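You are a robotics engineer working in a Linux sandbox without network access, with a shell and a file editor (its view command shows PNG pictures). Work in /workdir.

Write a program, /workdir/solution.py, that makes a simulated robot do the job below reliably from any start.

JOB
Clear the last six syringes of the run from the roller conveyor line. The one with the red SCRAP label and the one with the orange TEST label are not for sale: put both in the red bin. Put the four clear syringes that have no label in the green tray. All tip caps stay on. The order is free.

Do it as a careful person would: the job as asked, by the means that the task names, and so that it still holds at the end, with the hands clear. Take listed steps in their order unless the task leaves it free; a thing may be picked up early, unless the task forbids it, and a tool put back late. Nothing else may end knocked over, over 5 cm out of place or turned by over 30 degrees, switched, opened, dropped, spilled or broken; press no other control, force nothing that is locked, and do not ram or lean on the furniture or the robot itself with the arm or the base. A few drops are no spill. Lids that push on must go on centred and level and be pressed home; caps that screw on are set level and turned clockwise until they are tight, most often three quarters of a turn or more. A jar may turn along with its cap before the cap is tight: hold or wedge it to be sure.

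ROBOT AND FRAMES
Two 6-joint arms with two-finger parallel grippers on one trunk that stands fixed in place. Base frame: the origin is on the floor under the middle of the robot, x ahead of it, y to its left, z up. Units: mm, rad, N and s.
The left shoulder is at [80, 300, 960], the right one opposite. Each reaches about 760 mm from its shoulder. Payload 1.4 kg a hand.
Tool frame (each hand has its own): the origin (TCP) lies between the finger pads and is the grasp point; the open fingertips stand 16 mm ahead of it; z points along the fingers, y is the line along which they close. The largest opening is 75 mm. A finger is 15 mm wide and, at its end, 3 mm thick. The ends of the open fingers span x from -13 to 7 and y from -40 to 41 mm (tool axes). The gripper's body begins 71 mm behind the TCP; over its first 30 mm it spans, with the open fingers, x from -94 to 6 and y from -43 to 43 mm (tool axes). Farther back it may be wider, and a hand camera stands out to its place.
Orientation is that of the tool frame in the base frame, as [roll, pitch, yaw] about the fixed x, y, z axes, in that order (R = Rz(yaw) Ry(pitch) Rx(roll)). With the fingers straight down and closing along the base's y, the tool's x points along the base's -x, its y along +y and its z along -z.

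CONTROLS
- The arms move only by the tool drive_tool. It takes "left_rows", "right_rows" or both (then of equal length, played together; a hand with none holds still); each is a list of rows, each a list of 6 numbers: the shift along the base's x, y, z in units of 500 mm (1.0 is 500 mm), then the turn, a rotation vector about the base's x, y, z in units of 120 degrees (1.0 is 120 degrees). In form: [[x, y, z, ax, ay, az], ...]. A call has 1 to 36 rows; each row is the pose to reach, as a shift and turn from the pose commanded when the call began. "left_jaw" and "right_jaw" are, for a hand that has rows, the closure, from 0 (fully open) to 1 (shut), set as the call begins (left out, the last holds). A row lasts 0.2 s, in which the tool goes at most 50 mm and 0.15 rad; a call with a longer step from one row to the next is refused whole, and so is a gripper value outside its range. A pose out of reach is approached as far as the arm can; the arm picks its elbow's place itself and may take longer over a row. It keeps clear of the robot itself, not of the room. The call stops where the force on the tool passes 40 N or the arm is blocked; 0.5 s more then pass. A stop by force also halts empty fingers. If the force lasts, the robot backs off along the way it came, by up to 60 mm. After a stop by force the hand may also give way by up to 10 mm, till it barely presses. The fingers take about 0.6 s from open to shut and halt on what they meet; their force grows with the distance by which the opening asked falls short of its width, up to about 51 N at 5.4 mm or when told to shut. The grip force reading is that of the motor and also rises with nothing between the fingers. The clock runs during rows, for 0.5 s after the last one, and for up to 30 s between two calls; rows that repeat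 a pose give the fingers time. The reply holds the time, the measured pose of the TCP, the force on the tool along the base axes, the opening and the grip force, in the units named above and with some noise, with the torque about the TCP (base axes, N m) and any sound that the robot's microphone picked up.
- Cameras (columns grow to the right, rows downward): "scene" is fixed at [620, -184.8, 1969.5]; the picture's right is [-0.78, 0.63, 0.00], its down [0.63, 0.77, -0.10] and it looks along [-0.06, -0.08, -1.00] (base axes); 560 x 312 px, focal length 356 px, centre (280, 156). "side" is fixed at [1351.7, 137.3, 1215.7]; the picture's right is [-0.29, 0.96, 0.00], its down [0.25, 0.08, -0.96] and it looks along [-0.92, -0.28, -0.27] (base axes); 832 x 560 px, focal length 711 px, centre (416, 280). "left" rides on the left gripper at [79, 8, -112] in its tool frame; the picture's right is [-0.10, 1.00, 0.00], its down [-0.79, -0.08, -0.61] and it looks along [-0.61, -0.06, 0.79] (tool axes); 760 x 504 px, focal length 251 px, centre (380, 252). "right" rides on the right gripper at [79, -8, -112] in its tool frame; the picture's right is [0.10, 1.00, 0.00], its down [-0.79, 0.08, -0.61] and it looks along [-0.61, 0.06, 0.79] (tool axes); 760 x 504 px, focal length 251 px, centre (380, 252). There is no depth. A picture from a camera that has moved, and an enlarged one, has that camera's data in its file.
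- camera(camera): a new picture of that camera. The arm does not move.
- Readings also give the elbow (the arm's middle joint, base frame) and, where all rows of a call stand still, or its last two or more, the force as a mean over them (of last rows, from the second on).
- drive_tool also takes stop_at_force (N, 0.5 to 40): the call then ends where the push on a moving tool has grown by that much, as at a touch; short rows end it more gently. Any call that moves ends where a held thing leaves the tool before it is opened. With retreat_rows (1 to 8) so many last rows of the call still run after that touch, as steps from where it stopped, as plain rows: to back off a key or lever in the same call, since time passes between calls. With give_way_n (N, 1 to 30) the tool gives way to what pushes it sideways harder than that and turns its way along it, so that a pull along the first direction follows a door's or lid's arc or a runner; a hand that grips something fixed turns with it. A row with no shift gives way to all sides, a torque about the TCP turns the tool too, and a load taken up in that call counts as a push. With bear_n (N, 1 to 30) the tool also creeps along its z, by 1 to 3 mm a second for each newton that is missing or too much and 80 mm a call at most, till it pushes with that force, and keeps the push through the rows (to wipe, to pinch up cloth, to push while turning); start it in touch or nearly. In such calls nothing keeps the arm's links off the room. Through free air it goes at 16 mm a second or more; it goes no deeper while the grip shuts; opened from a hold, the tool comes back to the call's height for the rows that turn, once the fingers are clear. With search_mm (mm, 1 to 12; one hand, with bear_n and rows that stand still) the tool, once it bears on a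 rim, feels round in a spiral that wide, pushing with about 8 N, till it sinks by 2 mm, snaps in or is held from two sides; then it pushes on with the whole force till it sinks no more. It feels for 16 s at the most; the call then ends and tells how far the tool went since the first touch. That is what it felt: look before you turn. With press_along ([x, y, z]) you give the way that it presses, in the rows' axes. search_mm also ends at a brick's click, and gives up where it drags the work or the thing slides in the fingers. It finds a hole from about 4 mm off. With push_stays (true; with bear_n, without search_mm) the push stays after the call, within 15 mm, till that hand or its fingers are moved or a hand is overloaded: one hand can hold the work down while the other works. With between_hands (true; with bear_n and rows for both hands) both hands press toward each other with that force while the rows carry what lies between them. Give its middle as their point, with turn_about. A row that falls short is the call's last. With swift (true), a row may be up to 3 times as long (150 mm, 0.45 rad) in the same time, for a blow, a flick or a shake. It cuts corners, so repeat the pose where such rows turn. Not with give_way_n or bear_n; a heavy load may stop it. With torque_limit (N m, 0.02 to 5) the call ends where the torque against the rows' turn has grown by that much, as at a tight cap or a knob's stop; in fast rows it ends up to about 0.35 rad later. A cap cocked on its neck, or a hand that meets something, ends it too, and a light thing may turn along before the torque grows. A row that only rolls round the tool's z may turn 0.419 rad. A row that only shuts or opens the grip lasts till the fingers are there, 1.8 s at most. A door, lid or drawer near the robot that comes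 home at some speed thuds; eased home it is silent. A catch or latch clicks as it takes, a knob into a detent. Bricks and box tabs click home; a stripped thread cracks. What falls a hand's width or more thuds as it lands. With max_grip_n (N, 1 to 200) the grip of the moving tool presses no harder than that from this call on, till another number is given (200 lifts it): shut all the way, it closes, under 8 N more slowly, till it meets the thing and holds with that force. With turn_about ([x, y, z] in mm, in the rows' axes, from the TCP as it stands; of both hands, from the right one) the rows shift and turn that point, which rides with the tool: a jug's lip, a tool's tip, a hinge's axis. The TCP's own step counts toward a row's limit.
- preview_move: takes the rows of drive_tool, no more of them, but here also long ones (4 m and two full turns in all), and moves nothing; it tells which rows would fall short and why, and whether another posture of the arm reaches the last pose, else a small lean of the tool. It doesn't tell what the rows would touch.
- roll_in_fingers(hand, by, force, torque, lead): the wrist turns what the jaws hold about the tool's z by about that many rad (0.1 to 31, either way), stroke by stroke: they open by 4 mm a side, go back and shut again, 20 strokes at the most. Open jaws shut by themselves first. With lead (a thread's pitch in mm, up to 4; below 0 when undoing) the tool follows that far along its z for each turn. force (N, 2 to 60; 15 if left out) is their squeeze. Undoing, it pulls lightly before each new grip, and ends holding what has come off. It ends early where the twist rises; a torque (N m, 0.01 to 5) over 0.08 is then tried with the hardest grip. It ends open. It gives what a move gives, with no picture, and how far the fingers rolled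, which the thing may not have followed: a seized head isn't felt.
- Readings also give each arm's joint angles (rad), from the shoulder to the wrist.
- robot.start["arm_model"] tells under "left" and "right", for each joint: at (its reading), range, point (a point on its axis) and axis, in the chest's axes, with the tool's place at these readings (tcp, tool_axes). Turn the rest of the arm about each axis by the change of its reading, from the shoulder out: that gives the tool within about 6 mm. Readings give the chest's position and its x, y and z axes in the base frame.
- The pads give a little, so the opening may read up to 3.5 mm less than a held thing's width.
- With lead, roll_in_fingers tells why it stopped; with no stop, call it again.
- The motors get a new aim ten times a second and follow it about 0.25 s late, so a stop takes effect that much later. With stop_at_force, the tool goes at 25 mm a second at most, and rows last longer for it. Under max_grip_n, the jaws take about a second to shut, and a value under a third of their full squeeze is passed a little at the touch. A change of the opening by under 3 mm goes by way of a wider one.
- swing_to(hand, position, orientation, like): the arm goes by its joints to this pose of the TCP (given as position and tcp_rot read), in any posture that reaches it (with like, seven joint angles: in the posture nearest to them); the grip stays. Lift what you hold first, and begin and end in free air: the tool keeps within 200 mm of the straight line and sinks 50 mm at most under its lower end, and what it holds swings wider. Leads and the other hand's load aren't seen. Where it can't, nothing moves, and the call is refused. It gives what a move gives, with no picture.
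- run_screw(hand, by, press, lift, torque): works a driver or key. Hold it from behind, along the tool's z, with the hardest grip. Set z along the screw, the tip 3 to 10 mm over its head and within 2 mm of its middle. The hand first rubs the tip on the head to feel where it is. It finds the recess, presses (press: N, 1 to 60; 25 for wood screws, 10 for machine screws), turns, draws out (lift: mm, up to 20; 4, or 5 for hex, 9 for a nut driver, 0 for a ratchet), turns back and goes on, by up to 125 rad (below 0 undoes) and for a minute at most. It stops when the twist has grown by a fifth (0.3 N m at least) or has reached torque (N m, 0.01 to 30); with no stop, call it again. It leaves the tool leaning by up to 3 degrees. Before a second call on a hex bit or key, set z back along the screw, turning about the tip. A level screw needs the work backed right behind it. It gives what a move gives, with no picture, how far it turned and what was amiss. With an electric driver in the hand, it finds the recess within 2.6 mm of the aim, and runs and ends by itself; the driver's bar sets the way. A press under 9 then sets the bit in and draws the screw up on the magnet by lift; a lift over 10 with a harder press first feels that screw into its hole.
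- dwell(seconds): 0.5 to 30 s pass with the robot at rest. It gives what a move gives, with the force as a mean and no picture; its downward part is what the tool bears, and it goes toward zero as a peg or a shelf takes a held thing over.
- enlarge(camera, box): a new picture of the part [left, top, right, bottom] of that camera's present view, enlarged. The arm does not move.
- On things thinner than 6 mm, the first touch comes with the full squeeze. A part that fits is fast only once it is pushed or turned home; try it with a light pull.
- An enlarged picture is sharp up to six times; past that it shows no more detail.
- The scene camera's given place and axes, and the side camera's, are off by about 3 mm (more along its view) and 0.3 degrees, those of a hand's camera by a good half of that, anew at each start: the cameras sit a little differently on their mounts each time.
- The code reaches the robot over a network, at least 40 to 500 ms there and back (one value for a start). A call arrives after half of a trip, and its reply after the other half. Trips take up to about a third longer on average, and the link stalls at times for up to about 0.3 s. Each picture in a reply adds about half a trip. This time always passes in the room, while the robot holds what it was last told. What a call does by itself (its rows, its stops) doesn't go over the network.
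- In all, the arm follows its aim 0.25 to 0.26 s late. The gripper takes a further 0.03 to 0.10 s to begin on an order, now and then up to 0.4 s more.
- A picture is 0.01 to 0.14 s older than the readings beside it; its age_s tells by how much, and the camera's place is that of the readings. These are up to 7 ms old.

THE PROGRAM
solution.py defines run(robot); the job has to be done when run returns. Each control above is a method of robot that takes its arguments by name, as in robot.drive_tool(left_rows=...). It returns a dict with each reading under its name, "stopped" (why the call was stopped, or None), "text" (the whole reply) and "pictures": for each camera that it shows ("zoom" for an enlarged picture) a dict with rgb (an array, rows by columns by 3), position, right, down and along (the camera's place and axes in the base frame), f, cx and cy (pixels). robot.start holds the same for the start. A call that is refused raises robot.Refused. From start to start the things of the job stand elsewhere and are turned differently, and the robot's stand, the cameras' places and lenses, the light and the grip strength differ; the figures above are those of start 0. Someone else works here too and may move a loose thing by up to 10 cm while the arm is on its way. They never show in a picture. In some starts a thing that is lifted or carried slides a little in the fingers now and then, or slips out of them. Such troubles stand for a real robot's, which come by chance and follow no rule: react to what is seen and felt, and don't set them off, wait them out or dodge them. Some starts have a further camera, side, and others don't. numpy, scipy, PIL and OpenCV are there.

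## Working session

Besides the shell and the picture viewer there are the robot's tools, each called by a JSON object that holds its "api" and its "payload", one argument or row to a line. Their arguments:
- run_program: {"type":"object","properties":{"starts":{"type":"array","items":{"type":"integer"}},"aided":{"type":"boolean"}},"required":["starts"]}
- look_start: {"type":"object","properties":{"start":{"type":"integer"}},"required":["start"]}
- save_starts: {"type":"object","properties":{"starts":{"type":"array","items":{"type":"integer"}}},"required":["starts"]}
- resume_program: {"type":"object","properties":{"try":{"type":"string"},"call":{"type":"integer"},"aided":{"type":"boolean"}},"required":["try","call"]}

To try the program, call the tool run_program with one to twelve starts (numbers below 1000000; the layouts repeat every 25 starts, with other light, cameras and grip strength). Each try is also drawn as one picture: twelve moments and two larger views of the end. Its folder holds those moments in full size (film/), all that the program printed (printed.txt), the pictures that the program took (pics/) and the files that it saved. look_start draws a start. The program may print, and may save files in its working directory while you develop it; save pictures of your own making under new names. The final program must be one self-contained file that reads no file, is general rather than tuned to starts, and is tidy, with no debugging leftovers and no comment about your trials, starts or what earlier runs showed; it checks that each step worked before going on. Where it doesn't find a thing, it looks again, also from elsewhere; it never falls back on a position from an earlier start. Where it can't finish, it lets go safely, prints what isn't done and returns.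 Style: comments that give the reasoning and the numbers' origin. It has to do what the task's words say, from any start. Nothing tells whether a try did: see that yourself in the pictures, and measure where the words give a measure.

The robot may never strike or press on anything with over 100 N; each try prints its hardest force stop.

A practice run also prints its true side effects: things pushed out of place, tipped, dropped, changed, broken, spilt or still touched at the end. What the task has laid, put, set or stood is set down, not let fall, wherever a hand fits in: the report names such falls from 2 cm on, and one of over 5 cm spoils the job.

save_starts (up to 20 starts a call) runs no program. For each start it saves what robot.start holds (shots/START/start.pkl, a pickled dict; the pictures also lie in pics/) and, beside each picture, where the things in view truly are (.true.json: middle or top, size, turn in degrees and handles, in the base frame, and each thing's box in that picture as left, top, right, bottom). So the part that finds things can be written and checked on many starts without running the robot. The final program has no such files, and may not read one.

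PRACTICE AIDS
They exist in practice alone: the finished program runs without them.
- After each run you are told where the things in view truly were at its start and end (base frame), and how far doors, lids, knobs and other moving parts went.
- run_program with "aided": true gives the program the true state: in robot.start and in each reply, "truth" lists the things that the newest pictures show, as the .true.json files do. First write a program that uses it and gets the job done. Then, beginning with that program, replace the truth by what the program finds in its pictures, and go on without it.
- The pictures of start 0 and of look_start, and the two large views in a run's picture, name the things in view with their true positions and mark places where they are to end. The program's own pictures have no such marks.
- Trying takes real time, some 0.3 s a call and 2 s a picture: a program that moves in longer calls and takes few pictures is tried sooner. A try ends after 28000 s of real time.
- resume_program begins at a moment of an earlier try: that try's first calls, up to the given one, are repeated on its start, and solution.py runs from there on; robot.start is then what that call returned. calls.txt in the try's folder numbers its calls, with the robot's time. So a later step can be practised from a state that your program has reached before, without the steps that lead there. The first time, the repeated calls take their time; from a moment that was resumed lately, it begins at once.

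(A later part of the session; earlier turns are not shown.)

```bash
cd /workdir; cat src/a_geometry.py src/b_arm.py src/d_cell.py
```

```text
import itertools
from contextlib import suppress
from dataclasses import dataclass

import cv2
import numpy as np
from scipy.linalg import eigh
from scipy.spatial.transform import Rotation

DEG = np.pi / 180
UP = np.array([0.0, 0.0, 1.0])

# Sizes of the cell's fixed parts and of the goods (mm), measured in enlarged pictures.
TABLE_Z = 860.0
ROLLER_Z, ROLLER_R, ROLLER_HALF, PITCH = 879.0, 10.5, 47.5, 31.75
VALLEY_Z = 890.3        # axis of a barrel that rests on two rollers
BARREL_R, FLANGE_R, HALF_LENGTH = 9.0, 13.5, 75.0
LABEL = (-38.0, 14.0)   # the coloured stretch of a label, from the syringe's middle
BALANCE = -12.0         # its centre of mass, about the middle of barrel and flange
LYING = 11.0            # a syringe on a flat floor: its middle above that floor
WALL = 2.5              # walls and floors of tray and bin
TRAY_SIZE, BIN_SIZE = (176.0, 142.0, 20.0), (185.0, 125.0, 75.0)
LANE, RIB_HALF, RIB_TOP = 34.0, 50.0, 16.0
GAP_HALF, RAIL_TOP = 55.0, 885.0    # the rails on both sides of the rollers
RAIL_HALF, LINE_HALF, LINE_TOP = 78.0, 118.0, 890.0     # the covers outside these

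COUNT = 6
FARTHEST = 800.0        # mm from the arm's foot; it grasps nothing farther off
GRIP_FORCE = 30.0       # N
SLACK = 20.0            # mm of reach to keep in hand, for the arm's sag and for corrections
TRAVEL_GAP = 20.0       # mm between the travelling hand and anything else


# ---------------------------------------------------------------- poses

def pose(R, p):
    """4 x 4 poses from rotations and places; like most helpers here it takes batches."""
    R, p = np.asarray(R, float), np.asarray(p, float)
    T = np.zeros(np.broadcast_shapes(R.shape[:-2], p.shape[:-1]) + (4, 4))
    T[..., :3, :3], T[..., :3, 3], T[..., 3, 3] = R, p, 1.0
    return T


def turn(vector):
    """Rotation matrices from rotation vectors."""
    vector = np.asarray(vector, float)
    return Rotation.from_rotvec(vector.reshape(-1, 3)).as_matrix().reshape(vector.shape + (3,))


def about(axis, angle):
    return turn(np.multiply.outer(angle, np.eye(3)[axis]))


def turn_of(R):
    return Rotation.from_matrix(R).as_rotvec()


def level(x, y, z, heading):
    return pose(about(2, heading), np.stack(np.broadcast_arrays(x, y, z), -1))


def heading_of(T):
    return np.arctan2(T[..., 1, 0], T[..., 0, 0])


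def shifted(T, shift):
    return pose(T[..., :3, :3], T[..., :3, 3] + shift)


def carry(T, points):
    """Points given in the frame T, in T's parent frame."""
    return points @ np.swapaxes(T[..., :3, :3], -1, -2) + T[..., None, :3, 3]


def place_in(T, point):
    """A point of the parent frame, in the frame T."""
    return (point - T[:3, 3]) @ T[:3, :3]


def unit(v):
    return v / np.linalg.norm(v, axis=-1, keepdims=True)


def wrap(angle):
    return (angle + np.pi) % (2 * np.pi) - np.pi


def ramp(value, zero, one):
    return np.clip((value - zero) / (one - zero), 0, 1)


def grid(*axes):
    """Every combination of the given values, one flat array per axis."""
    return [a.ravel() for a in np.meshgrid(*axes, indexing="ij")]


def polyline(corners, spacing):
    corners = np.asarray(corners, float)
    parts = [np.linspace(a, b, int(np.ceil(np.linalg.norm(b - a) / spacing)) or 1, endpoint=False)
             for a, b in zip(corners, corners[1:])]
    return np.concatenate(parts + [corners[-1:]])


def tool_turn(heading, pitch, roll):
    """Fingers down with the tool's x (the camera's side) at this heading; then rolled about that
    level line and pitched about the closing line. A negative pitch lowers the camera."""
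    return about(2, heading) @ about(0, np.pi + np.asarray(roll)) @ about(1, pitch)


# ---------------------------------------------------------------- reach and clearance

class Reach:
    """Closed-form kinematics of the right arm, from the robot's own arm model.

    The first joint swings an upright plane, the next three pitch within it, and the last two
    axes cross in the wrist point, which is fixed in the tool frame."""

    def __init__(self, start):
        model = start["arm_model"]["right"]
        real = [i for i, axis in enumerate(model["axis"]) if np.any(axis)]
        at, self.limits, point, axis = (np.array(model[key], float)[real]
                                        for key in ("at", "range", "point", "axis"))
        chest = pose(np.array(start["chest axes"]).T, start["chest position"])
        point, axis = carry(chest, point), unit(axis) @ chest[:3, :3].T
        tool = chest @ pose(np.array(model["tool_axes"]).T, model["tcp"])
        wrist = point[5] + axis[5] * ((point[4] - point[5]) @ axis[5])
        self.wrist = place_in(tool, wrist)
        self.foot = point[0]
        outward = np.cross(axis[1], UP)
        chain = np.array([point[1], point[2], point[3], wrist]) - self.foot
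        chain = chain @ outward + 1j * chain[:, 2]      # the arm's plane as complex numbers
        self.shoulder, self.links = chain[0], np.abs(np.diff(chain))
        self.point, self.axis, self.at, self.home = point, axis, at, tool
        self.zero = np.zeros(6)
        self.zero = at - self.joints(tool)[0]

    def moves(self, q):
        """How each link has moved from the start at these joint angles."""
        turns = turn(self.axis * (q - self.at)[:, None])
        return list(itertools.accumulate(pose(turns, self.point - np.einsum("nij,nj->ni", turns, self.point)), np.matmul))

    def tool(self, q):
        return self.moves(q)[-1] @ self.home

    def solids(self, T):
        """The arm with its tool at T, as convex solids: 55 mm round each link, and last the hand."""
        places = [carry(move, point[None]) for move, point in zip(self.moves(self.joints(T)[0]), self.point)]
        places.append(carry(T, np.array([[-40.0, 0.0, -90.0]])))
        ball = 55 * unit(np.transpose(grid(*[[-1, -0.4, 0.4, 1]] * 3)))
        return [np.concatenate([a + ball, b + ball]) for a, b in zip(places, places[1:])] + [carry(T, hand_points(75))]

    def joints(self, T):
        """Joint angles (elbow up) for tool poses, and the stretch left in the arm (mm)."""
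        x, z = T[..., :3, 0], T[..., :3, 2]
        wrist = T[..., :3, :3] @ self.wrist + T[..., :3, 3] - self.foot
        outward = unit(wrist * [1, 1, 0])
        across = np.cross(UP, outward)
        last = unit(np.sum(z * outward, -1)[..., None] * outward + z[..., 2:] * UP)
        hand = np.sum(last * outward, -1) + 1j * last[..., 2]
        upper, lower, short = self.links
        span = np.sum(wrist * outward, -1) + 1j * wrist[..., 2] - short * hand - self.shoulder
        bend = np.arccos(np.clip((abs(span) ** 2 - upper ** 2 - lower ** 2) / (2 * upper * lower), -1, 1))
        rise = np.angle(span) + np.arctan2(lower * np.sin(bend), upper + lower * np.cos(bend))
        fifth = np.cross(across, last)
        q = np.stack([np.arctan2(outward[..., 1], outward[..., 0]), -rise, bend,
                      rise - bend - np.angle(hand), -np.arcsin(np.clip(np.sum(z * across, -1), -1, 1)),
                      np.arctan2(np.sum(np.cross(fifth, x) * z, -1), np.sum(fifth * x, -1))], -1)
        middle = self.limits.mean(1)
        return wrap(q + self.zero - middle) + middle, upper + lower - abs(span)

    def slack(self, T, joints=slice(None)):
        """How far poses are from the edge of the workspace, in mm. A joint's spare angle counts
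        by a lever of 150 mm, about the distance from the wrist to the fingertips."""
        q, stretch = self.joints(T)
        spare = np.minimum(q - self.limits[:, 0], self.limits[:, 1] - q)[..., joints].min(-1)
        return np.minimum(stretch, 150 * spare)

    def bearing(self, p):
        """Heading from places back to the arm's foot: there the last joint is in mid-range."""
        return np.arctan2(self.foot[1] - p[..., 1], self.foot[0] - p[..., 0])

    def leaned(self, T, slack):
        """The poses, each leaned outward about its TCP just enough to have that much slack."""
        axis = np.cross(UP, unit((self.foot - T[:, :3, 3]) * [1, 1, 0]))
        leans = np.arange(0, 60, 0.25) * DEG
        tries = pose(turn(axis[:, None] * leans[:, None]) @ T[:, None, :3, :3], T[:, None, :3, 3])
        # A lean that gains less than 0.3 mm a degree is not worth making.
        worth = np.minimum(self.slack(tries, [3]), slack) - 0.3 * leans / DEG
        return tries[np.arange(len(T)), worth.argmax(1)]


# A finger's outline in the tool frame, measured in pictures: for some heights z, its edge on
# the camera's side, its sloping back edge, and its thickness.
FINGER_Z = np.array([-55.0, -44.0, -31.0, -12.0, 16.0])
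FINGER_FRONT = np.array([12.0, 11.0, 10.0, 8.4, 6.0])
FINGER_BACK = np.array([-92.0, -67.0, -47.0, -29.0, -6.0])
FINGER_THICK = np.array([19.0, 15.5, 11.0, 5.5, 2.5])
TIP = np.array([0.0, 0.0, 16.0])


def hand_points(opening):
    """Points on the fingers, the gripper's body, the camera and its rod, in the tool frame."""
    points = []
    for z in (16, 13, 10, 6, 2, -3, -9, -16, -24, -33, -44, -55):
        front, back, thick = (np.interp(z, FINGER_Z, v) for v in (FINGER_FRONT, FINGER_BACK, FINGER_THICK))
        for side in (-1, 1):
            y = side * (opening / 2 + thick)
            points.append(polyline([[back, y, z], [front, y, z]], 6 if z > 0 else 16))
    for back, front, y, z in ((-94, 8, 45, -66), (-94, 8, 45, -84), (-94, 8, 45, -101),
                              (-77, -11, 35, -125), (-77, -11, 35, -165)):
        points.append(polyline([[front, -y, z], [front, y, z], [back, y, z], [back, -y, z], [front, -y, z]], 18))
    points.append(polyline([[-14, -5, -109], [72, -8, -109]], 11))
    points.append(np.array([(x, y, z) for y in (-19, -8, 3)
                            for x, z in ((71, -120), (89, -106), (102, -123), (84, -137))]))
    return np.concatenate(points)


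def block(T, x, y, half_x, half_y, top):
    """An upright obstacle, placed in the frame T: middle, heading, half sizes and top height."""
    return [*carry(T, np.array([[x, y, 0.0]]))[0, :2], heading_of(T), half_x, half_y, top]


def box_block(T, size):
    return block(T, 0, 0, size[0] / 2, size[1] / 2, TABLE_Z + size[2])


def box_blocks(T, size):
    x, y, top = size[0] / 2, size[1] / 2, TABLE_Z + size[2]
    return ([block(T, 0, 0, x, y, TABLE_Z + WALL)]
            + [block(T, s * (x - WALL / 2), 0, WALL / 2, y, top) for s in (-1, 1)]
            + [block(T, 0, s * (y - WALL / 2), x, WALL / 2, top) for s in (-1, 1)])


def ground_under(points, margin, blocks):
    """For each point, the highest top of the table and of the blocks within `margin` of it."""
    points = points.astype(np.float32)
    ground = np.full(points.shape[:-1], TABLE_Z, np.float32)
    low, high = (extreme(points[..., :2].reshape(-1, 2), 0, initial=start) for extreme, start in ((np.min, 1e6), (np.max, -1e6)))
    for x, y, heading, half_x, half_y, top in np.float32(blocks):
        if np.any(np.maximum(low - (x, y), (x, y) - high) > half_x + half_y + 2 * np.max(margin)):
            continue
        dx, dy, c, s = points[..., 0] - x, points[..., 1] - y, np.cos(heading), np.sin(heading)
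        over = (abs(c * dx + s * dy) < half_x + margin) & (abs(c * dy - s * dx) < half_y + margin)
        ground[over] = np.maximum(ground[over], top)
    return ground


def lift_needed(points, margin, blocks):
    """How far each set of points must rise to stay `margin` clear of all blocks and the table.
    Blocks reach down to the floor, so a pose that is clear can also be left straight upward."""
    return (ground_under(points, margin, blocks) + margin - points[..., 2]).max(-1)


# ---------------------------------------------------------------- what is known of the cell

@dataclass(frozen=True)
class Box:
    name: str
    size: tuple
    channel: int
    tint: float     # how far its colour channel lies above that of the grey table


TRAY = Box("green tray", TRAY_SIZE, GREEN, 0.14)
BIN = Box("red bin", BIN_SIZE, RED, 0.6)
LINE = Box("conveyor", (2 * LINE_HALF, np.inf, LINE_TOP - TABLE_Z), BLUE, 0.25)


def radius_at(x):
    """A syringe's radius, x mm from its middle toward the cap."""
    return np.select([x < -HALF_LENGTH, x < -65, x < 35, x < HALF_LENGTH], [0, FLANGE_R, BARREL_R, 4], 0)


@dataclass(eq=False)
class Syringe:
    pose: np.ndarray    # at mid-length, x toward the cap
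    labelled: bool

    @property
    def box(self):
        return BIN if self.labelled else TRAY

    def coincides(self, other):
        """Whether most of this barrel lies where the other syringe is."""
        barrel = place_in(other.pose, carry(self.pose, np.outer(np.linspace(-65, 35, 11), [1, 0, 0])))
        return np.mean((abs(barrel[:, 0]) < HALF_LENGTH) & (abs(barrel[:, 1]) < 1.5 * BARREL_R)) > 0.5

    def blocks(self):
        z, slope = self.pose[2, 3], self.pose[2, 0]
        return [block(self.pose, x, 0, half, radius_at(x), z + slope * x + abs(slope) * half + radius_at(x))
                for x, half in ((-70, 5), (-39, 26), (12, 26), (56, 19))]


class Cell:
    """The conveyor's frame (x along a roller to the table, y along the line), the boxes' poses and the syringes."""

    def __init__(self, line=None, blocked=()):
        self.line, self.boxes, self.syringes = line, {}, []
        self.blocked = list(blocked)    # places where something unseen stopped a syringe on its way down

    @property
    def complete(self):
        return self.line is not None and len(self.boxes) == 2

    def blocks(self, without=None):
        if not self.complete:
            return [block(np.eye(4), 0, 0, 2000, 2000, TABLE_Z + BIN_SIZE[2])]
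        # The rollers' crowns are left out: the fingertips are meant to touch them.
        found = [block(self.line, side * (LINE_HALF + inner) / 2, 0, (LINE_HALF - inner) / 2, 900, top)
                 for side in (-1, 1) for inner, top in ((GAP_HALF, RAIL_TOP), (RAIL_HALF, LINE_TOP))]
        found.append(block(self.line, 0, 0, LINE_HALF, 900, ROLLER_Z - 4))
        return found + self.box_parts() + [part for s in self.syringes if s is not without for part in s.blocks()]

    def box_parts(self):
        ribs = [block(self.boxes[TRAY], 0, y, RIB_HALF, WALL / 2, TABLE_Z + RIB_TOP) for y in (-LANE, 0, LANE)]
        return ribs + [wall for box, T in self.boxes.items() for wall in box_blocks(T, box.size)]

    def beyond(self, box, points):
        """How far points lie outside a box's walls, seen from above; negative inside."""
        return (abs(place_in(self.boxes[box], points)[..., :2]) - np.array(box.size[:2]) / 2).max(-1)

    def box_round(self, point):
        return next((box for box in self.boxes if self.beyond(box, point) < 0), None)

    def over_line(self, points):
        return abs(place_in(self.line, points)[..., 0]) < LINE_HALF

    def within_bounds(self, points):
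        """Where a syringe can have got to: the conveyor, and the table round the boxes."""
        return self.over_line(points) | (np.minimum(self.beyond(TRAY, points), self.beyond(BIN, points)) < 160)

    def in_valley(self, T):
        return bool(self.over_line(T[:3, 3])) and abs(T[2, 3] - VALLEY_Z) < 0.01

    def crowd(self, spots, radius):
        """How many syringes or blocked places lie within that radius of each spot."""
        places = [s.pose[:3, 3] for s in self.syringes] + self.blocked
        return sum(np.linalg.norm(spots[:, :2, 3] - place[:2], axis=1) < radius for place in places)

    def landmark_by(self, syringe):
        place = syringe.pose[:3, 3]
        return LINE if self.over_line(place) else min(self.boxes, key=lambda box: self.beyond(box, place))

    def is_done(self, syringe):
        ends = carry(syringe.pose, np.outer([-HALF_LENGTH, HALF_LENGTH], [1, 0, 0]))
        # An end that rests on the rim, or a barrel across the tray's ribs, lies 5 mm or more over the rim.
        return self.beyond(syringe.box, ends).max() < 3 and ends[:, 2].max() < TABLE_Z + syringe.box.size[2] + 4

    def resting(self, T, eye):
        """The pose of a syringe that is seen from `eye` as if it were at T, on what lies under it."""
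        along = np.arange(-68.0, 69.0, 2.0)
        rays = carry(T, np.outer(along, [1, 0, 0])) - eye
        local = np.linalg.inv(self.line) @ shifted(T, (T[:3, 3] - eye) * (VALLEY_Z - T[2, 3]) / (T[2, 3] - eye[2]))
        is_parallel = abs(local[1, 0]) < np.sin(8 * DEG)
        # Only with its cap over the rail does a syringe sink fully between two rollers.
        if is_parallel and local[0, 0] > 0 and -30 < local[0, 3] < 18:
            return self.line @ level(local[0, 3], (np.floor(local[1, 3] / PITCH) + 0.5) * PITCH, VALLEY_Z - ROLLER_Z, 0)
        supports = self.box_parts() + [
            block(self.line, 0, 0, ROLLER_HALF, 900, VALLEY_Z - BARREL_R if is_parallel else ROLLER_Z + ROLLER_R),
            block(self.line, (LINE_HALF + GAP_HALF) / 2, 0, (LINE_HALF - GAP_HALF) / 2, 900, RAIL_TOP - 2)]
        heights, slopes = TABLE_Z + LYING, np.linspace(-0.6, 0.6, 121)
        for _ in range(4):
            axis = eye + rays * ((heights - eye[2]) / rays[:, 2])[:, None]
            # It takes the slope that lets its centre of mass sink lowest.
            rise = np.outer(slopes, along - BALANCE)
            sunk = (ground_under(axis, 0, supports) + radius_at(along) - rise).max(1)
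            heights = sunk.min() + rise[sunk.argmin()]
        return pose(about(2, heading_of(T)) @ about(1, -np.arctan(slopes[sunk.argmin()])), axis.mean(0))

    def above_covers(self, edges, eye):
        """Those edges on the conveyor that its side covers do not hide from the eye."""
        points, eye = place_in(self.line, edges.points), place_in(self.line, eye)
        part = np.clip((GAP_HALF - np.sign(eye[0]) * points[:, 0]) / np.maximum(abs(eye[0] - points[:, 0]), 1), 0, 1)
        return edges.only(points[:, 2] + part * (eye[2] - points[:, 2]) > LINE_TOP - ROLLER_Z)

    def contrast(self, T):
        """The channel and gain by which a syringe at T stands out from its ground."""
        box = self.box_round(T[:3, 3])
        if box:
            return box.channel, -1.2 / box.tint
        return (LIGHT, 4.0) if self.in_valley(T) else (ANY, 3.0)

    def fit_syringe(self, view, T, mm, visible=lambda edges: edges):
        """Fit the outline of a syringe that is expected within some `mm` of T."""
        if self.in_valley(T):
            freedom = twists([mm * T[:3, 0], min(0.2 * mm, 1.5) * T[:3, 1]])
        else:
            freedom = twists([mm * T[:3, 0], 0.6 * mm * T[:3, 1], 0.3 * mm * UP],
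                             [0.6 * mm * DEG * UP, 0.4 * mm * DEG * T[:3, 1]])
        channel, gain = self.contrast(T)

        def edges_at(move):
            edges = outlines(view, [(syringe_solids(move @ T), channel, gain)], 3)
            if edges and channel == RED:
                # A label does not show against the red bin.
                edges = edges.only(np.digitize(place_in(move @ T, edges.points)[:, 0], LABEL) != 1)
            return visible(edges)

        return fit_edges(view, edges_at, freedom, T[:3, 3])

    def search_syringe(self, view, T, eye, shifts, visible=lambda edges: edges):
        """The support and pose of the best fit from several starts: shifted along the syringe, whose
        straight sides match anywhere, and either way round. A pose in a valley is the likeliest."""
        best = 0, 0, T
        for shift in shifts:
            for flip in (0, np.pi):
                start = self.resting(T @ level(shift, 0, 0, flip), eye)
                fit = self.fit_syringe(view, start, 7, visible)
                merit = fit.support + fit.weakest / 4 + 0.1 * self.in_valley(start)
                if merit > best[0]:
                    best = merit, fit.support, fit.move @ start
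            if best[0] > 1.05:
                break
        return best[1:]
```

```bash
cd /workdir; cat src/c_vision.py src/e_survey.py
```

```text
# ---------------------------------------------------------------- pictures

LIGHT, BLUE, GREEN, RED = range(4)      # the channels of View.features
ANY = 4                                 # stands for a change of either sign in any of them


class View:
    """A picture with its camera."""

    def __init__(self, picture):
        axes = np.column_stack([picture[key] for key in ("right", "down", "along")])
        self.camera = pose(Rotation.from_matrix(axes).as_matrix(), picture["position"])
        self.f = picture["f"]
        self.centre = np.array([picture["cx"], picture["cy"]]) - 0.5    # arrays index pixel middles
        self.rgb = picture["rgb"]
        self.size = np.array(self.rgb.shape[1::-1])
        self.hidden = np.zeros(self.rgb.shape[:2], bool)    # where the ground is known to be covered
        # Logarithms turn contrasts into differences that do not depend on the exposure; the
        # offset keeps the grain of black parts small. Barrels and both labels are light in the
        # red channel, where the rollers are dark.
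        r, g, b = cv2.split(np.log(cv2.GaussianBlur(np.float32(self.rgb), (0, 0), 0.7) + 25))
        self.features = cv2.merge([r, b, np.minimum(g - r, g - b), r - np.maximum(g, b)])

    @property
    def eye(self):
        return self.camera[:3, 3]

    def depth(self, points):
        return (points - self.eye) @ self.camera[:3, 2]

    def pixels(self, points):
        local = (points - self.eye) @ self.camera[:3, :3]
        return self.centre + self.f * local[..., :2] / np.maximum(local[..., 2:], 1.0)

    def shows(self, points, border=0):
        px = self.pixels(points)
        return (self.depth(points) > 15) & np.all((px >= border) & (px <= self.size - 1 - border), -1)

    def on_plane(self, px, z):
        rays = np.insert((px - self.centre) / self.f, 2, 1.0, -1) @ self.camera[:3, :3].T
        return self.eye + rays * (z - self.eye[2]) / rays[..., 2:]


def sample(image, px):
    px = np.float32(px)
    return cv2.remap(image, px[..., 0], px[..., 1], cv2.INTER_LINEAR, borderMode=cv2.BORDER_REPLICATE)


@dataclass
class Edges:
    """Points at which a model expects an edge, with the edge's normal in the picture. A step has
    `gain` x `channel` higher on the inner side; a ridge is a thin light line of that half width."""
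    points: np.ndarray
    normals: np.ndarray
    channel: np.ndarray
    gain: np.ndarray
    ridge: np.ndarray

    @staticmethod
    def along(view, corners, spacing, channel, gain, ridge=0.0):
        """Edges along a line that runs clockwise round its thing in the picture, `spacing` px apart."""
        fine = polyline(corners, 0.5)
        steps = np.diff(view.pixels(fine), axis=0)
        length = np.linalg.norm(steps, axis=1) * view.shows(fine[1:], 3)
        marks = np.flatnonzero(np.diff(np.cumsum(length) // spacing, prepend=0))
        normals = steps[marks] @ [[0, -1], [1, 0]] / length[marks, None]
        same = np.ones(len(marks))
        return Edges(fine[marks], normals, np.full(len(marks), channel), gain * same,
                     ridge * view.f / view.depth(fine[marks]))

    @staticmethod
    def joined(parts):
        return Edges(*(np.concatenate(v) for v in zip(*(vars(part).values() for part in parts))))

    def only(self, chosen):
        return Edges(*(v[chosen] for v in vars(self).values()))


def silhouette(view, points):
    """The closed, clockwise line of those points of a convex solid that bound it in the picture."""
    points = points[view.depth(points) > 15]
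    if len(points) < 3:
        return points[:0]
    order = cv2.convexHull(np.float32(view.pixels(points)), returnPoints=False).ravel()
    return points[np.append(order, order[0])]


def painted(view, things):
    """A picture of which thing (1, 2, ...; each a list of convex solids) covers each pixel."""
    image = np.zeros(view.size[::-1], np.uint8)
    for number, solids in enumerate(things, 1):
        for solid in solids:
            line = silhouette(view, solid)
            if len(line):
                cv2.fillConvexPoly(image, np.int32(np.round(view.pixels(line) * 4)), number, shift=2)
    return image


def look_up(image, px):
    px = np.clip(np.round(px).astype(int), 0, np.array(image.shape[1::-1]) - 1)
    return image[px[..., 1], px[..., 0]]


def covered(view, solids):
    """The pixels that these solids may cover, with a border of 3 px."""
    return cv2.dilate(painted(view, [solids]), np.ones((7, 7))) > 0


def uncovered(view, solids):
    """A filter that drops the edges which these solids may cover."""
    hidden = covered(view, solids)
    return lambda edges: edges and edges.only(~look_up(hidden, view.pixels(edges.points)))


def outlines(view, things, spacing=6):
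    """The visible outlines of things, each given as (convex solids, channel, gain)."""
    things = sorted(things, key=lambda thing: -np.linalg.norm(thing[0][0].mean(0) - view.eye))
    owner = painted(view, [thing[0] for thing in things])
    parts = []
    for number, (solids, channel, gain) in enumerate(things, 1):
        for solid in solids:
            line = silhouette(view, solid)
            if len(line):
                edges = Edges.along(view, line, spacing, channel, gain)
                px, out = view.pixels(edges.points), 2.5 * edges.normals
                parts.append(edges.only((look_up(owner, px - out) == number) & (look_up(owner, px + out) < number)))
    return Edges.joined(parts) if parts else None


def revolved(T, profile):
    """A convex solid of revolution about T's x axis, from (x, radius) pairs."""
    angles = np.arange(24) * 15 * DEG
    return carry(T, np.array([(x, r * np.cos(a), r * np.sin(a)) for x, r in profile for a in angles]))


# Barrel with its shoulder, tip cap, and flange with the plunger's disc; x points to the cap.
SYRINGE_PARTS = (((-66, BARREL_R), (30, BARREL_R), (34.5, 7.5), (37.5, 4.5)),
                 ((37.5, 4.2), (72, 3.1), (HALF_LENGTH, 1.8)),
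                 ((-HALF_LENGTH, 12), (-68, FLANGE_R), (-65.5, FLANGE_R)))


def syringe_solids(T):
    return [revolved(T, part) for part in SYRINGE_PARTS]


def rollers(line, first, last):
    """These rollers, as things for `outlines`: blue, with black gaps between them."""
    profile = ((-ROLLER_HALF, 9), (1.5 - ROLLER_HALF, ROLLER_R), (ROLLER_HALF - 1.5, ROLLER_R), (ROLLER_HALF, 9))
    return [([revolved(line @ level(0, k * PITCH, 0, 0), profile)], BLUE, 4.0) for k in range(first, last + 1)]


def hand_solids(T, opening):
    """Both fingers in convex slices, and the gripper's body. In pictures the gap between the
    fingers is 1.6 mm wider than the opening reads."""
    solids = [np.array(list(itertools.product((-94, 12), (-46, 46), (-58, -100))), float)]
    for side, i in itertools.product((-1, 1), range(len(FINGER_Z) - 1)):
        solids.append(np.array([(x[k], side * (opening / 2 + 0.8 + out * FINGER_THICK[k]), FINGER_Z[k])
                                for k in (i, i + 1) for x in (FINGER_FRONT, FINGER_BACK) for out in (0, 1)]))
    return [carry(T, solid) for solid in solids]


def rounded(size, inset, z):
    """A closed line `inset` mm inside a box's outer wall; the corners have a radius of 8 mm."""
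    angles = np.linspace(0, np.pi / 2, 5)
    arcs = [np.c_[sx * (size[0] / 2 - 8) + (8 - inset) * np.cos(angles + k * np.pi / 2),
                  sy * (size[1] / 2 - 8) + (8 - inset) * np.sin(angles + k * np.pi / 2), np.full(5, z)]
            for k, (sx, sy) in enumerate(((1, 1), (-1, 1), (-1, -1), (1, -1)))]
    return np.concatenate(arcs + [arcs[0][:1]])


def box_solid(T, box):
    return carry(T, np.concatenate([polyline(rounded(box.size, 0, z), 12) for z in (0, box.size[2] - 0.5)]))


def box_edges(view, T, box, spacing=6):
    """A box's outline against the table, and the light tops of its rim and of the tray's ribs.
    The outline's foot is left out, since the steel table mirrors the wall there."""
    line = silhouette(view, box_solid(T, box))
    if not len(line):
        return None
    outline = Edges.along(view, line, spacing / 2, box.channel, 1.4 / box.tint)
    parts = [outline.only(place_in(T, outline.points)[:, 2] > 0.3 * box.size[2])]
    ridges = [rounded(box.size, WALL / 2, box.size[2])]
    if box is TRAY:
        ridges += [np.array([[-RIB_HALF, y, RIB_TOP], [RIB_HALF, y, RIB_TOP]]) for y in (-LANE, 0, LANE)]
    ridges = Edges.joined([Edges.along(view, carry(T, ridge), spacing, LIGHT, 6.0, WALL / 2) for ridge in ridges])
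    # Where the rim borders on the table, glare may make it the darker of the two.
    inside = cv2.distanceTransform(painted(view, [[line]]), cv2.DIST_L2, 3)
    return Edges.joined(parts + [ridges.only(look_up(inside, view.pixels(ridges.points)) > ridges.ridge + 3)])


def beside_bin(edges, eye, T):
    """Those edges that the bin, standing at T, does not hide from the eye."""
    sight_lines = place_in(T, np.linspace(edges.points, eye, 60, axis=1))
    return edges.only(~np.all(abs(sight_lines) < np.multiply(BIN_SIZE, [0.5, 0.5, 1]) + 3, -1).any(1))


def responses(view, edges, reach):
    """How much the picture looks like each edge, 0 to 1, at offsets of -reach to reach px along
    its normal. Values saturate, so that a glint counts no more than a plain clear edge."""
    pad = 8
    offsets = np.arange(-reach - pad, reach + pad + 1)
    px = view.pixels(edges.points)[:, None] + offsets[:, None] * edges.normals[:, None]
    sideways = edges.normals[:, None] @ [[0, 1], [-1, 0]]
    profile = sum(sample(view.features, px + k * sideways) for k in (-1.5, 0, 1.5)) / 3
    if np.any((edges.channel == GREEN) & (edges.gain > 0)):
        # Red is much less green than grey is, so the bin's outline would pass for the tray's.
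        # Nothing counts as less green than the table, which lies one tint below the tray.
        green = profile[..., GREEN]
        np.maximum(green, min(np.percentile(green, 90) - TRAY.tint, -0.03), out=green)
    rows, at = np.arange(len(px))[:, None], np.arange(pad, len(offsets) - pad)
    width = np.clip(np.round(edges.ridge + 1.5).astype(int), 2, pad)[:, None]
    inner, outer = profile[rows, at - width], profile[rows, at + width]
    ridge = profile[rows, at] - (inner + outer) / 2 - abs(inner - outer) / 3
    change = np.where(edges.ridge[:, None, None] > 0, ridge, profile[rows, at - 1] - profile[rows, at + 1])
    # The tray's green is pale, so it counts four times.
    change = np.dstack([change, np.linalg.norm(change * [1, 1, 4, 1], axis=-1)])[rows[:, 0], :, edges.channel]
    return np.tanh(np.maximum(change * edges.gain[:, None], 0))


@dataclass
class Fit:
    move: np.ndarray    # takes the model from where it was expected to where the picture shows it
    support: float      # the share of the model's edges that are then found in place
    weakest: float      # the same share, among the edges that pin down the least certain motion
    doubt: float        # by how many mm the pivot's place is still uncertain


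def twists(shifts=(), turns=()):
    """The ways in which a model may be off, as one standard deviation each: shifts in mm and
    rotation vectors in rad."""
    return np.array([[*v, 0, 0, 0] for v in shifts] + [[0, 0, 0, *v] for v in turns], float)


def coarse_step(response, slope, random):
    """The motion that puts the most edges on strong responses, by a random search that narrows."""
    rows, reach, count = np.arange(len(slope)), response.shape[1] // 2, slope.shape[1]
    tries = random.normal(size=(3000, count))
    for blur in reach / np.array([7, 10, 14, 20, 28]):
        soft = cv2.GaussianBlur(np.pad(response, ((0, 0), (1, 1))), (int(3 * blur) * 2 + 3, 1), blur)
        soft -= soft.mean(1, keepdims=True)
        soft[:, [0, -1]] = 0
        score = soft[rows, np.clip(np.round(tries @ slope.T).astype(int) + reach + 1, 0, 2 * reach + 2)].mean(1)
        best = tries[np.argsort(-score * np.exp(-np.sum(tries ** 2, 1) / 80))[:30]]
        jitter = np.linalg.cholesky(np.linalg.inv(slope.T @ slope / len(rows) + blur ** 2 * np.eye(count)))
        scattered = np.repeat(best, 40, 0) + 0.5 * blur * random.normal(size=(1200, count)) @ jitter.T
        tries = np.concatenate([best, scattered])
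    return tries[0]


def fine_step(response, slope, amounts, step):
    """Robust least squares from `step` on, held toward zero amounts; also which edges are in place."""
    rows, reach = np.arange(len(slope)), response.shape[1] // 2
    offsets = np.arange(-reach, reach + 1)
    for window in (3.0, 2.0, 1.5, 1.5):
        weight = response ** 3 * np.exp(-0.5 * ((offsets - (slope @ step)[:, None]) / window) ** 2)
        peak = np.clip(weight.argmax(1), 2, 2 * reach - 2)
        near = peak[:, None] + np.arange(-2, 3)
        local = np.take_along_axis(response, near, 1) ** 3 + 1e-9
        found = np.sum(local * offsets[near], 1) / local.sum(1)
        # Neighbouring edges share their errors, so each counts as if it were 2 px uncertain.
        trust = response[rows, peak] * np.exp(-0.5 * ((found - slope @ step) / window) ** 2) / 2.0 ** 2
        step = np.linalg.solve(slope.T @ (trust[:, None] * slope) + np.eye(len(step)),
                               slope.T @ (trust * found) - amounts)
    return step, (response[rows, peak] > 0.25) & (abs(found - slope @ step) < 1.5)


def fit_edges(view, edges_at, freedom, pivot, restarts=0):
    """Move a model until its edges lie on those of the picture.

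    edges_at(move) gives the edges of the moved model, and `freedom` the twists (about `pivot`)
    that are allowed. A coarse search over the whole freedom comes first, so that the least squares
    do not settle on a neighbouring roller or rib. A poor fit is begun anew from other poses."""
    random, ones = np.random.default_rng(0), np.eye(len(freedom))

    def motion(amounts):
        twist = amounts @ freedom
        R = turn(twist[3:])
        return pose(R, pivot + twist[:3] - R @ pivot)

    def fit_from(amounts):
        for is_first in (True, False, False):
            edges = edges_at(motion(amounts))
            if edges is None or len(edges.points) < 20:
                return Fit(np.eye(4), 0.0, 0.0, np.inf)
            # By how many pixels each edge moves along its normal, for each twist.
            moved = np.array([view.pixels(carry(motion(0.01 * one), edges.points)) for one in ones])
            slope = np.sum((moved - view.pixels(edges.points)) * edges.normals, -1).T / 0.01
            reach = int(np.clip(2.5 * np.percentile(np.linalg.norm(slope, axis=1), 92) + 6, 8, 60))
            response = responses(view, edges, reach if is_first else 8)
            step = coarse_step(response, slope, random) if is_first else np.zeros(len(ones))
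            step, in_place = fine_step(response, slope, amounts, step)
            amounts = amounts + step
        # An edge that is missed by the picture's border may lie just outside it.
        counted = in_place | view.shows(edges.points, 25)
        # A box that has slid lengthwise still matches along its sides; only its ends tell.
        known, knowable = (part.T @ part / 2.0 ** 2 + ones for part in (slope[in_place], slope[counted]))
        doubt = np.sqrt(np.linalg.norm(freedom[:, :3].T @ np.linalg.inv(known) @ freedom[:, :3], 2))
        weakest = eigh(known, knowable, eigvals_only=True).min()
        return Fit(motion(amounts), in_place.sum() / max(counted.sum(), 20), weakest, doubt)

    best = fit_from(np.zeros(len(ones)))
    for spread in np.linspace(1, 3, restarts):
        if best.support > 0.85 and best.weakest > 0.3:
            break
        best = max(best, fit_from(random.normal(0, spread, len(ones))), key=lambda fit: fit.support + fit.weakest / 4)
    return best


# ---------------------------------------------------------------- finding things from above

# The part of the room that the right arm can work in, with a border (lowest and highest x, y).
AREA = np.array([[0.0, -850.0], [1000.0, 350.0]])


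def sharpened(robot, picture, points, zoom=3):
    """The scene camera's picture, larger, with enlarged tiles pasted in wherever these points are."""
    size = np.array(picture["rgb"].shape[1::-1])
    whole = dict(picture, rgb=cv2.resize(picture["rgb"], None, fx=zoom, fy=zoom),
                 **{key: zoom * picture[key] for key in ("f", "cx", "cy")})
    view, tile = View(picture), size // zoom
    for corner in tile * np.unique(np.minimum(view.pixels(points[view.shows(points)]) // tile, zoom - 1), axis=0):
        part = robot.enlarge(camera="scene", box=[int(v) for v in (*corner, *(corner + tile))])["pictures"]["zoom"]
        scale = whole["f"] / part["f"]
        left, top = np.array([whole["cx"] - scale * part["cx"], whole["cy"] - scale * part["cy"]]) - zoom * corner
        warp = np.array([[scale, 0, left + (scale - 1) / 2], [0, scale, top + (scale - 1) / 2]])
        rgb = cv2.warpAffine(part["rgb"], warp, tuple(map(int, zoom * tile)), borderMode=cv2.BORDER_REPLICATE)
        (x0, y0), (x1, y1) = np.int32([zoom * corner, zoom * (corner + tile)])
        # Each tile has an exposure of its own.
        gain = whole["rgb"][y0:y1, x0:x1].mean((0, 1)) / rgb.mean((0, 1))
        whole["rgb"][y0:y1, x0:x1] = np.clip(rgb * gain, 0, 255)
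    return View(whole)


class Plan:
    """A level plane of a view, resampled as a map: columns along x, rows along y."""

    def __init__(self, view, z, cell, area=AREA):
        self.cell = cell
        x, y = np.meshgrid(*(np.arange(low, high, cell) for low, high in area.T))
        self.points = np.stack([x, y, np.full(x.shape, z)], -1)
        self.px, self.seen = view.pixels(self.points), view.shows(self.points)
        self.features = sample(view.features, self.px)

    def matches(self, image, pattern, radius, headings):
        """How well pattern(x, y), a function of a thing's own axes, fits at each heading and place."""
        n = int(radius / self.cell)
        x, y = np.meshgrid(*[np.arange(-n, n + 1) * self.cell] * 2)
        image = np.float32(image * self.seen)
        kernels = (np.float32(pattern(c * x + s * y, c * y - s * x)) for c, s in zip(np.cos(headings), np.sin(headings)))
        return np.array([cv2.filter2D(image, -1, kernel / kernel[kernel > 0].sum(), borderType=cv2.BORDER_CONSTANT)
                         for kernel in kernels])

    def peak(self, scores, headings):
        at = np.unravel_index(scores.argmax(), scores.shape)
        return scores[at], level(*self.points[at[1:]], headings[at[0]])


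def find_box(view, box):
    """The pose of a box, or None: a patch of its colour and size, with none of that colour round it."""
    plan = Plan(view, TABLE_Z + 0.7 * box.size[2], 4.0)
    colour = plan.features[..., box.channel]
    colour = ramp(colour - np.median(colour[plan.seen]), 0.25 * box.tint, 0.75 * box.tint)
    # Closing bridges the syringes that may lie in it.
    colour = cv2.morphologyEx(colour, cv2.MORPH_CLOSE, cv2.getStructuringElement(cv2.MORPH_ELLIPSE, (9, 9)))

    def pattern(x, y):
        outside = np.maximum(abs(x) - box.size[0] / 2, abs(y) - box.size[1] / 2)
        return (outside < 0) - 1.0 * ((outside >= 0) & (outside < 24))

    headings = np.arange(0, 180, 5) * DEG
    score, T = plan.peak(plan.matches(colour, pattern, 150, headings), headings)
    T[2, 3] = TABLE_Z
    fit = fit_edges(view, lambda move: box_edges(view, move @ T, box, 4),
                    twists(6 * T[:3, :2].T, [4 * DEG * UP]), T[:3, 3], restarts=6)
    return fit.move @ T if score > 0.4 and fit.support > 0.45 and fit.weakest > 0.15 else None


def find_line(view, near):
    """The frame of the conveyor by the point `near` on the table's side, or None. Eleven rollers in a row, blue with
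    dark gaps, are matched; nothing else in the room has their pitch."""
    plan = Plan(view, ROLLER_Z + 3, 3.0)
    blueness = plan.features[..., BLUE] - plan.features[..., LIGHT]
    stripes = np.clip(blueness - np.median(blueness[plan.seen]), 0, 0.4)

    def pattern(x, y):
        return np.cos(2 * np.pi * y / PITCH) * (abs(x) < ROLLER_HALF) * (abs(y) < 5.5 * PITCH)

    headings = np.arange(0, 180, 2) * DEG
    score, T = plan.peak(plan.matches(stripes, pattern, 185, headings), headings)
    T[2, 3] = ROLLER_Z
    if place_in(T, near)[0] < 0:
        T = T @ level(0, 0, 0, np.pi)
    # Follow the rollers there in steps, so that the error of the heading cannot add up.
    goal = round(place_in(T, near)[1] / PITCH)
    for step in (0, goal // 2, goal - goal // 2):
        T = T @ level(0, step * PITCH, 0, 0)
        fit = fit_edges(view, lambda move: outlines(view, rollers(move @ T, -10, 10), 4),
                        twists([9 * T[:3, 0], 5 * T[:3, 1]], [1.5 * DEG * UP]), T[:3, 3])
        T = fit.move @ T
    return T if score > 0.025 and fit.support > 0.3 else None


def standing_out(view, cell, before):
    """For each pixel, from 0 to 1, how far it stands out as a syringe would: light on the rollers,
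    colourless in a box, and elsewhere different from an earlier view of the cell (if any)."""
    band = carry(cell.line, np.array([(x, y, VALLEY_Z - ROLLER_Z) for x in (-GAP_HALF, GAP_HALF) for y in (-700, 700)]))
    region = painted(view, [[polyline(band[[0, 1, 3, 2]], 40)]] + [[box_solid(T, box)] for box, T in cell.boxes.items()])
    features, image = view.features, np.zeros(region.shape, np.float32)
    if before is not None:
        # The running median takes out shadows and changes of the exposure.
        change = np.uint8(np.clip(128 + 100 * (features - before.features)[..., :3], 0, 255))
        change = cv2.absdiff(change, cv2.medianBlur(change, 61)).max(-1) / 100
        image = cv2.blur(ramp(change, 0.05, 0.15), (3, 3)) * (region == 0) * ~before.hidden
    light = features[..., LIGHT][region == 1]
    image[region == 1] = ramp(light - np.median(light), 0.2, 0.55) if light.size else 0
    for number, box in enumerate(cell.boxes, 2):
        inside = cv2.erode(np.uint8(region == number), np.ones((5, 5))) > 0
        if inside.any():
            colour, light = features[..., box.channel][inside], features[..., LIGHT][inside]
            # Deep shadows are colourless too, but dark.
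            image[inside] = (ramp((np.percentile(colour, 60) - colour) / box.tint, 0.4, 0.8)
                             * ramp(light - np.median(light), -0.7, -0.45))
    return np.float32(image * ~view.hidden)


def spot_syringes(view, cell, before, foot):
    """Scores and rough poses of what looks like a syringe, on a plane between all their heights."""
    plan = Plan(view, 882.0, 2.0)
    image = sample(standing_out(view, cell, before), plan.px)

    def pattern(x, y):
        outside = abs(y) - radius_at(x)
        return np.select([outside < 0, (outside < 7) & (abs(x) < HALF_LENGTH + 6)], [1.0, -0.8], 0)

    allowed = cell.within_bounds(plan.points) & (np.linalg.norm(plan.points - foot, axis=-1) < FARTHEST)
    headings = np.arange(0, 360, 5) * DEG
    scores = plan.matches(image, pattern, 84, headings) * allowed
    for _ in range(2 * COUNT):
        best, T = plan.peak(scores, headings)
        if best < 0.27:
            return
        # Each pixel counts for one syringe only, or a row of flanges would pass for a further one.
        x, y, _ = place_in(T, plan.points).transpose(2, 0, 1)
        weights = pattern(x, y)
        yield min(best, np.sum(weights * image) / np.sum(weights > 0)), T
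        image[(abs(x) < HALF_LENGTH + 3) & (abs(y) < radius_at(0.95 * x) + 2)] = 0
        # Matches that lie along this one are the same syringe again; one across it may be another.
        for score, across in zip(scores, abs(np.sin(headings - heading_of(T)))):
            if across < np.sin(28 * DEG):
                score[(abs(x) < 130) & (abs(y) < 14 + 50 * across)] = 0


def label_share(view, T):
    """The share of the barrel's middle that is red or orange."""
    x, y = grid(np.arange(-32, 8, 1.5), [-5, -2.5, 0, 2.5, 5])
    points = carry(T, np.c_[x, y, np.sqrt(BARREL_R ** 2 - y ** 2)])
    return float(np.mean(sample(view.features, view.pixels(points)[None])[0, :, RED] > 0.3))


def find_syringes(view, cell, before, foot):
    """The spots at which a syringe's outline is found too, the surest first. Glints on the rollers
    and the edges of the rails pass one of the two tests, but hardly both."""
    found = []
    for score, rough in spot_syringes(view, cell, before, foot):
        if score > 0.25:
            support, T = cell.search_syringe(view, rough, view.eye, [0, -16, 16, -32, 32])
            note("spot", T[:3, 3].round(), round(heading_of(T) / DEG), "%.2f %.2f L%.2f" % (score, support, label_share(view, T)))
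            T = cell.resting(T, view.eye)
            if score * support > 0.25 and (support > 0.6 or cell.in_valley(T)):
                found.append((score * support, Syringe(T, label_share(view, T) > 0.15)))
    return [syringe for _, syringe in sorted(found, key=lambda entry: -entry[0])]
```

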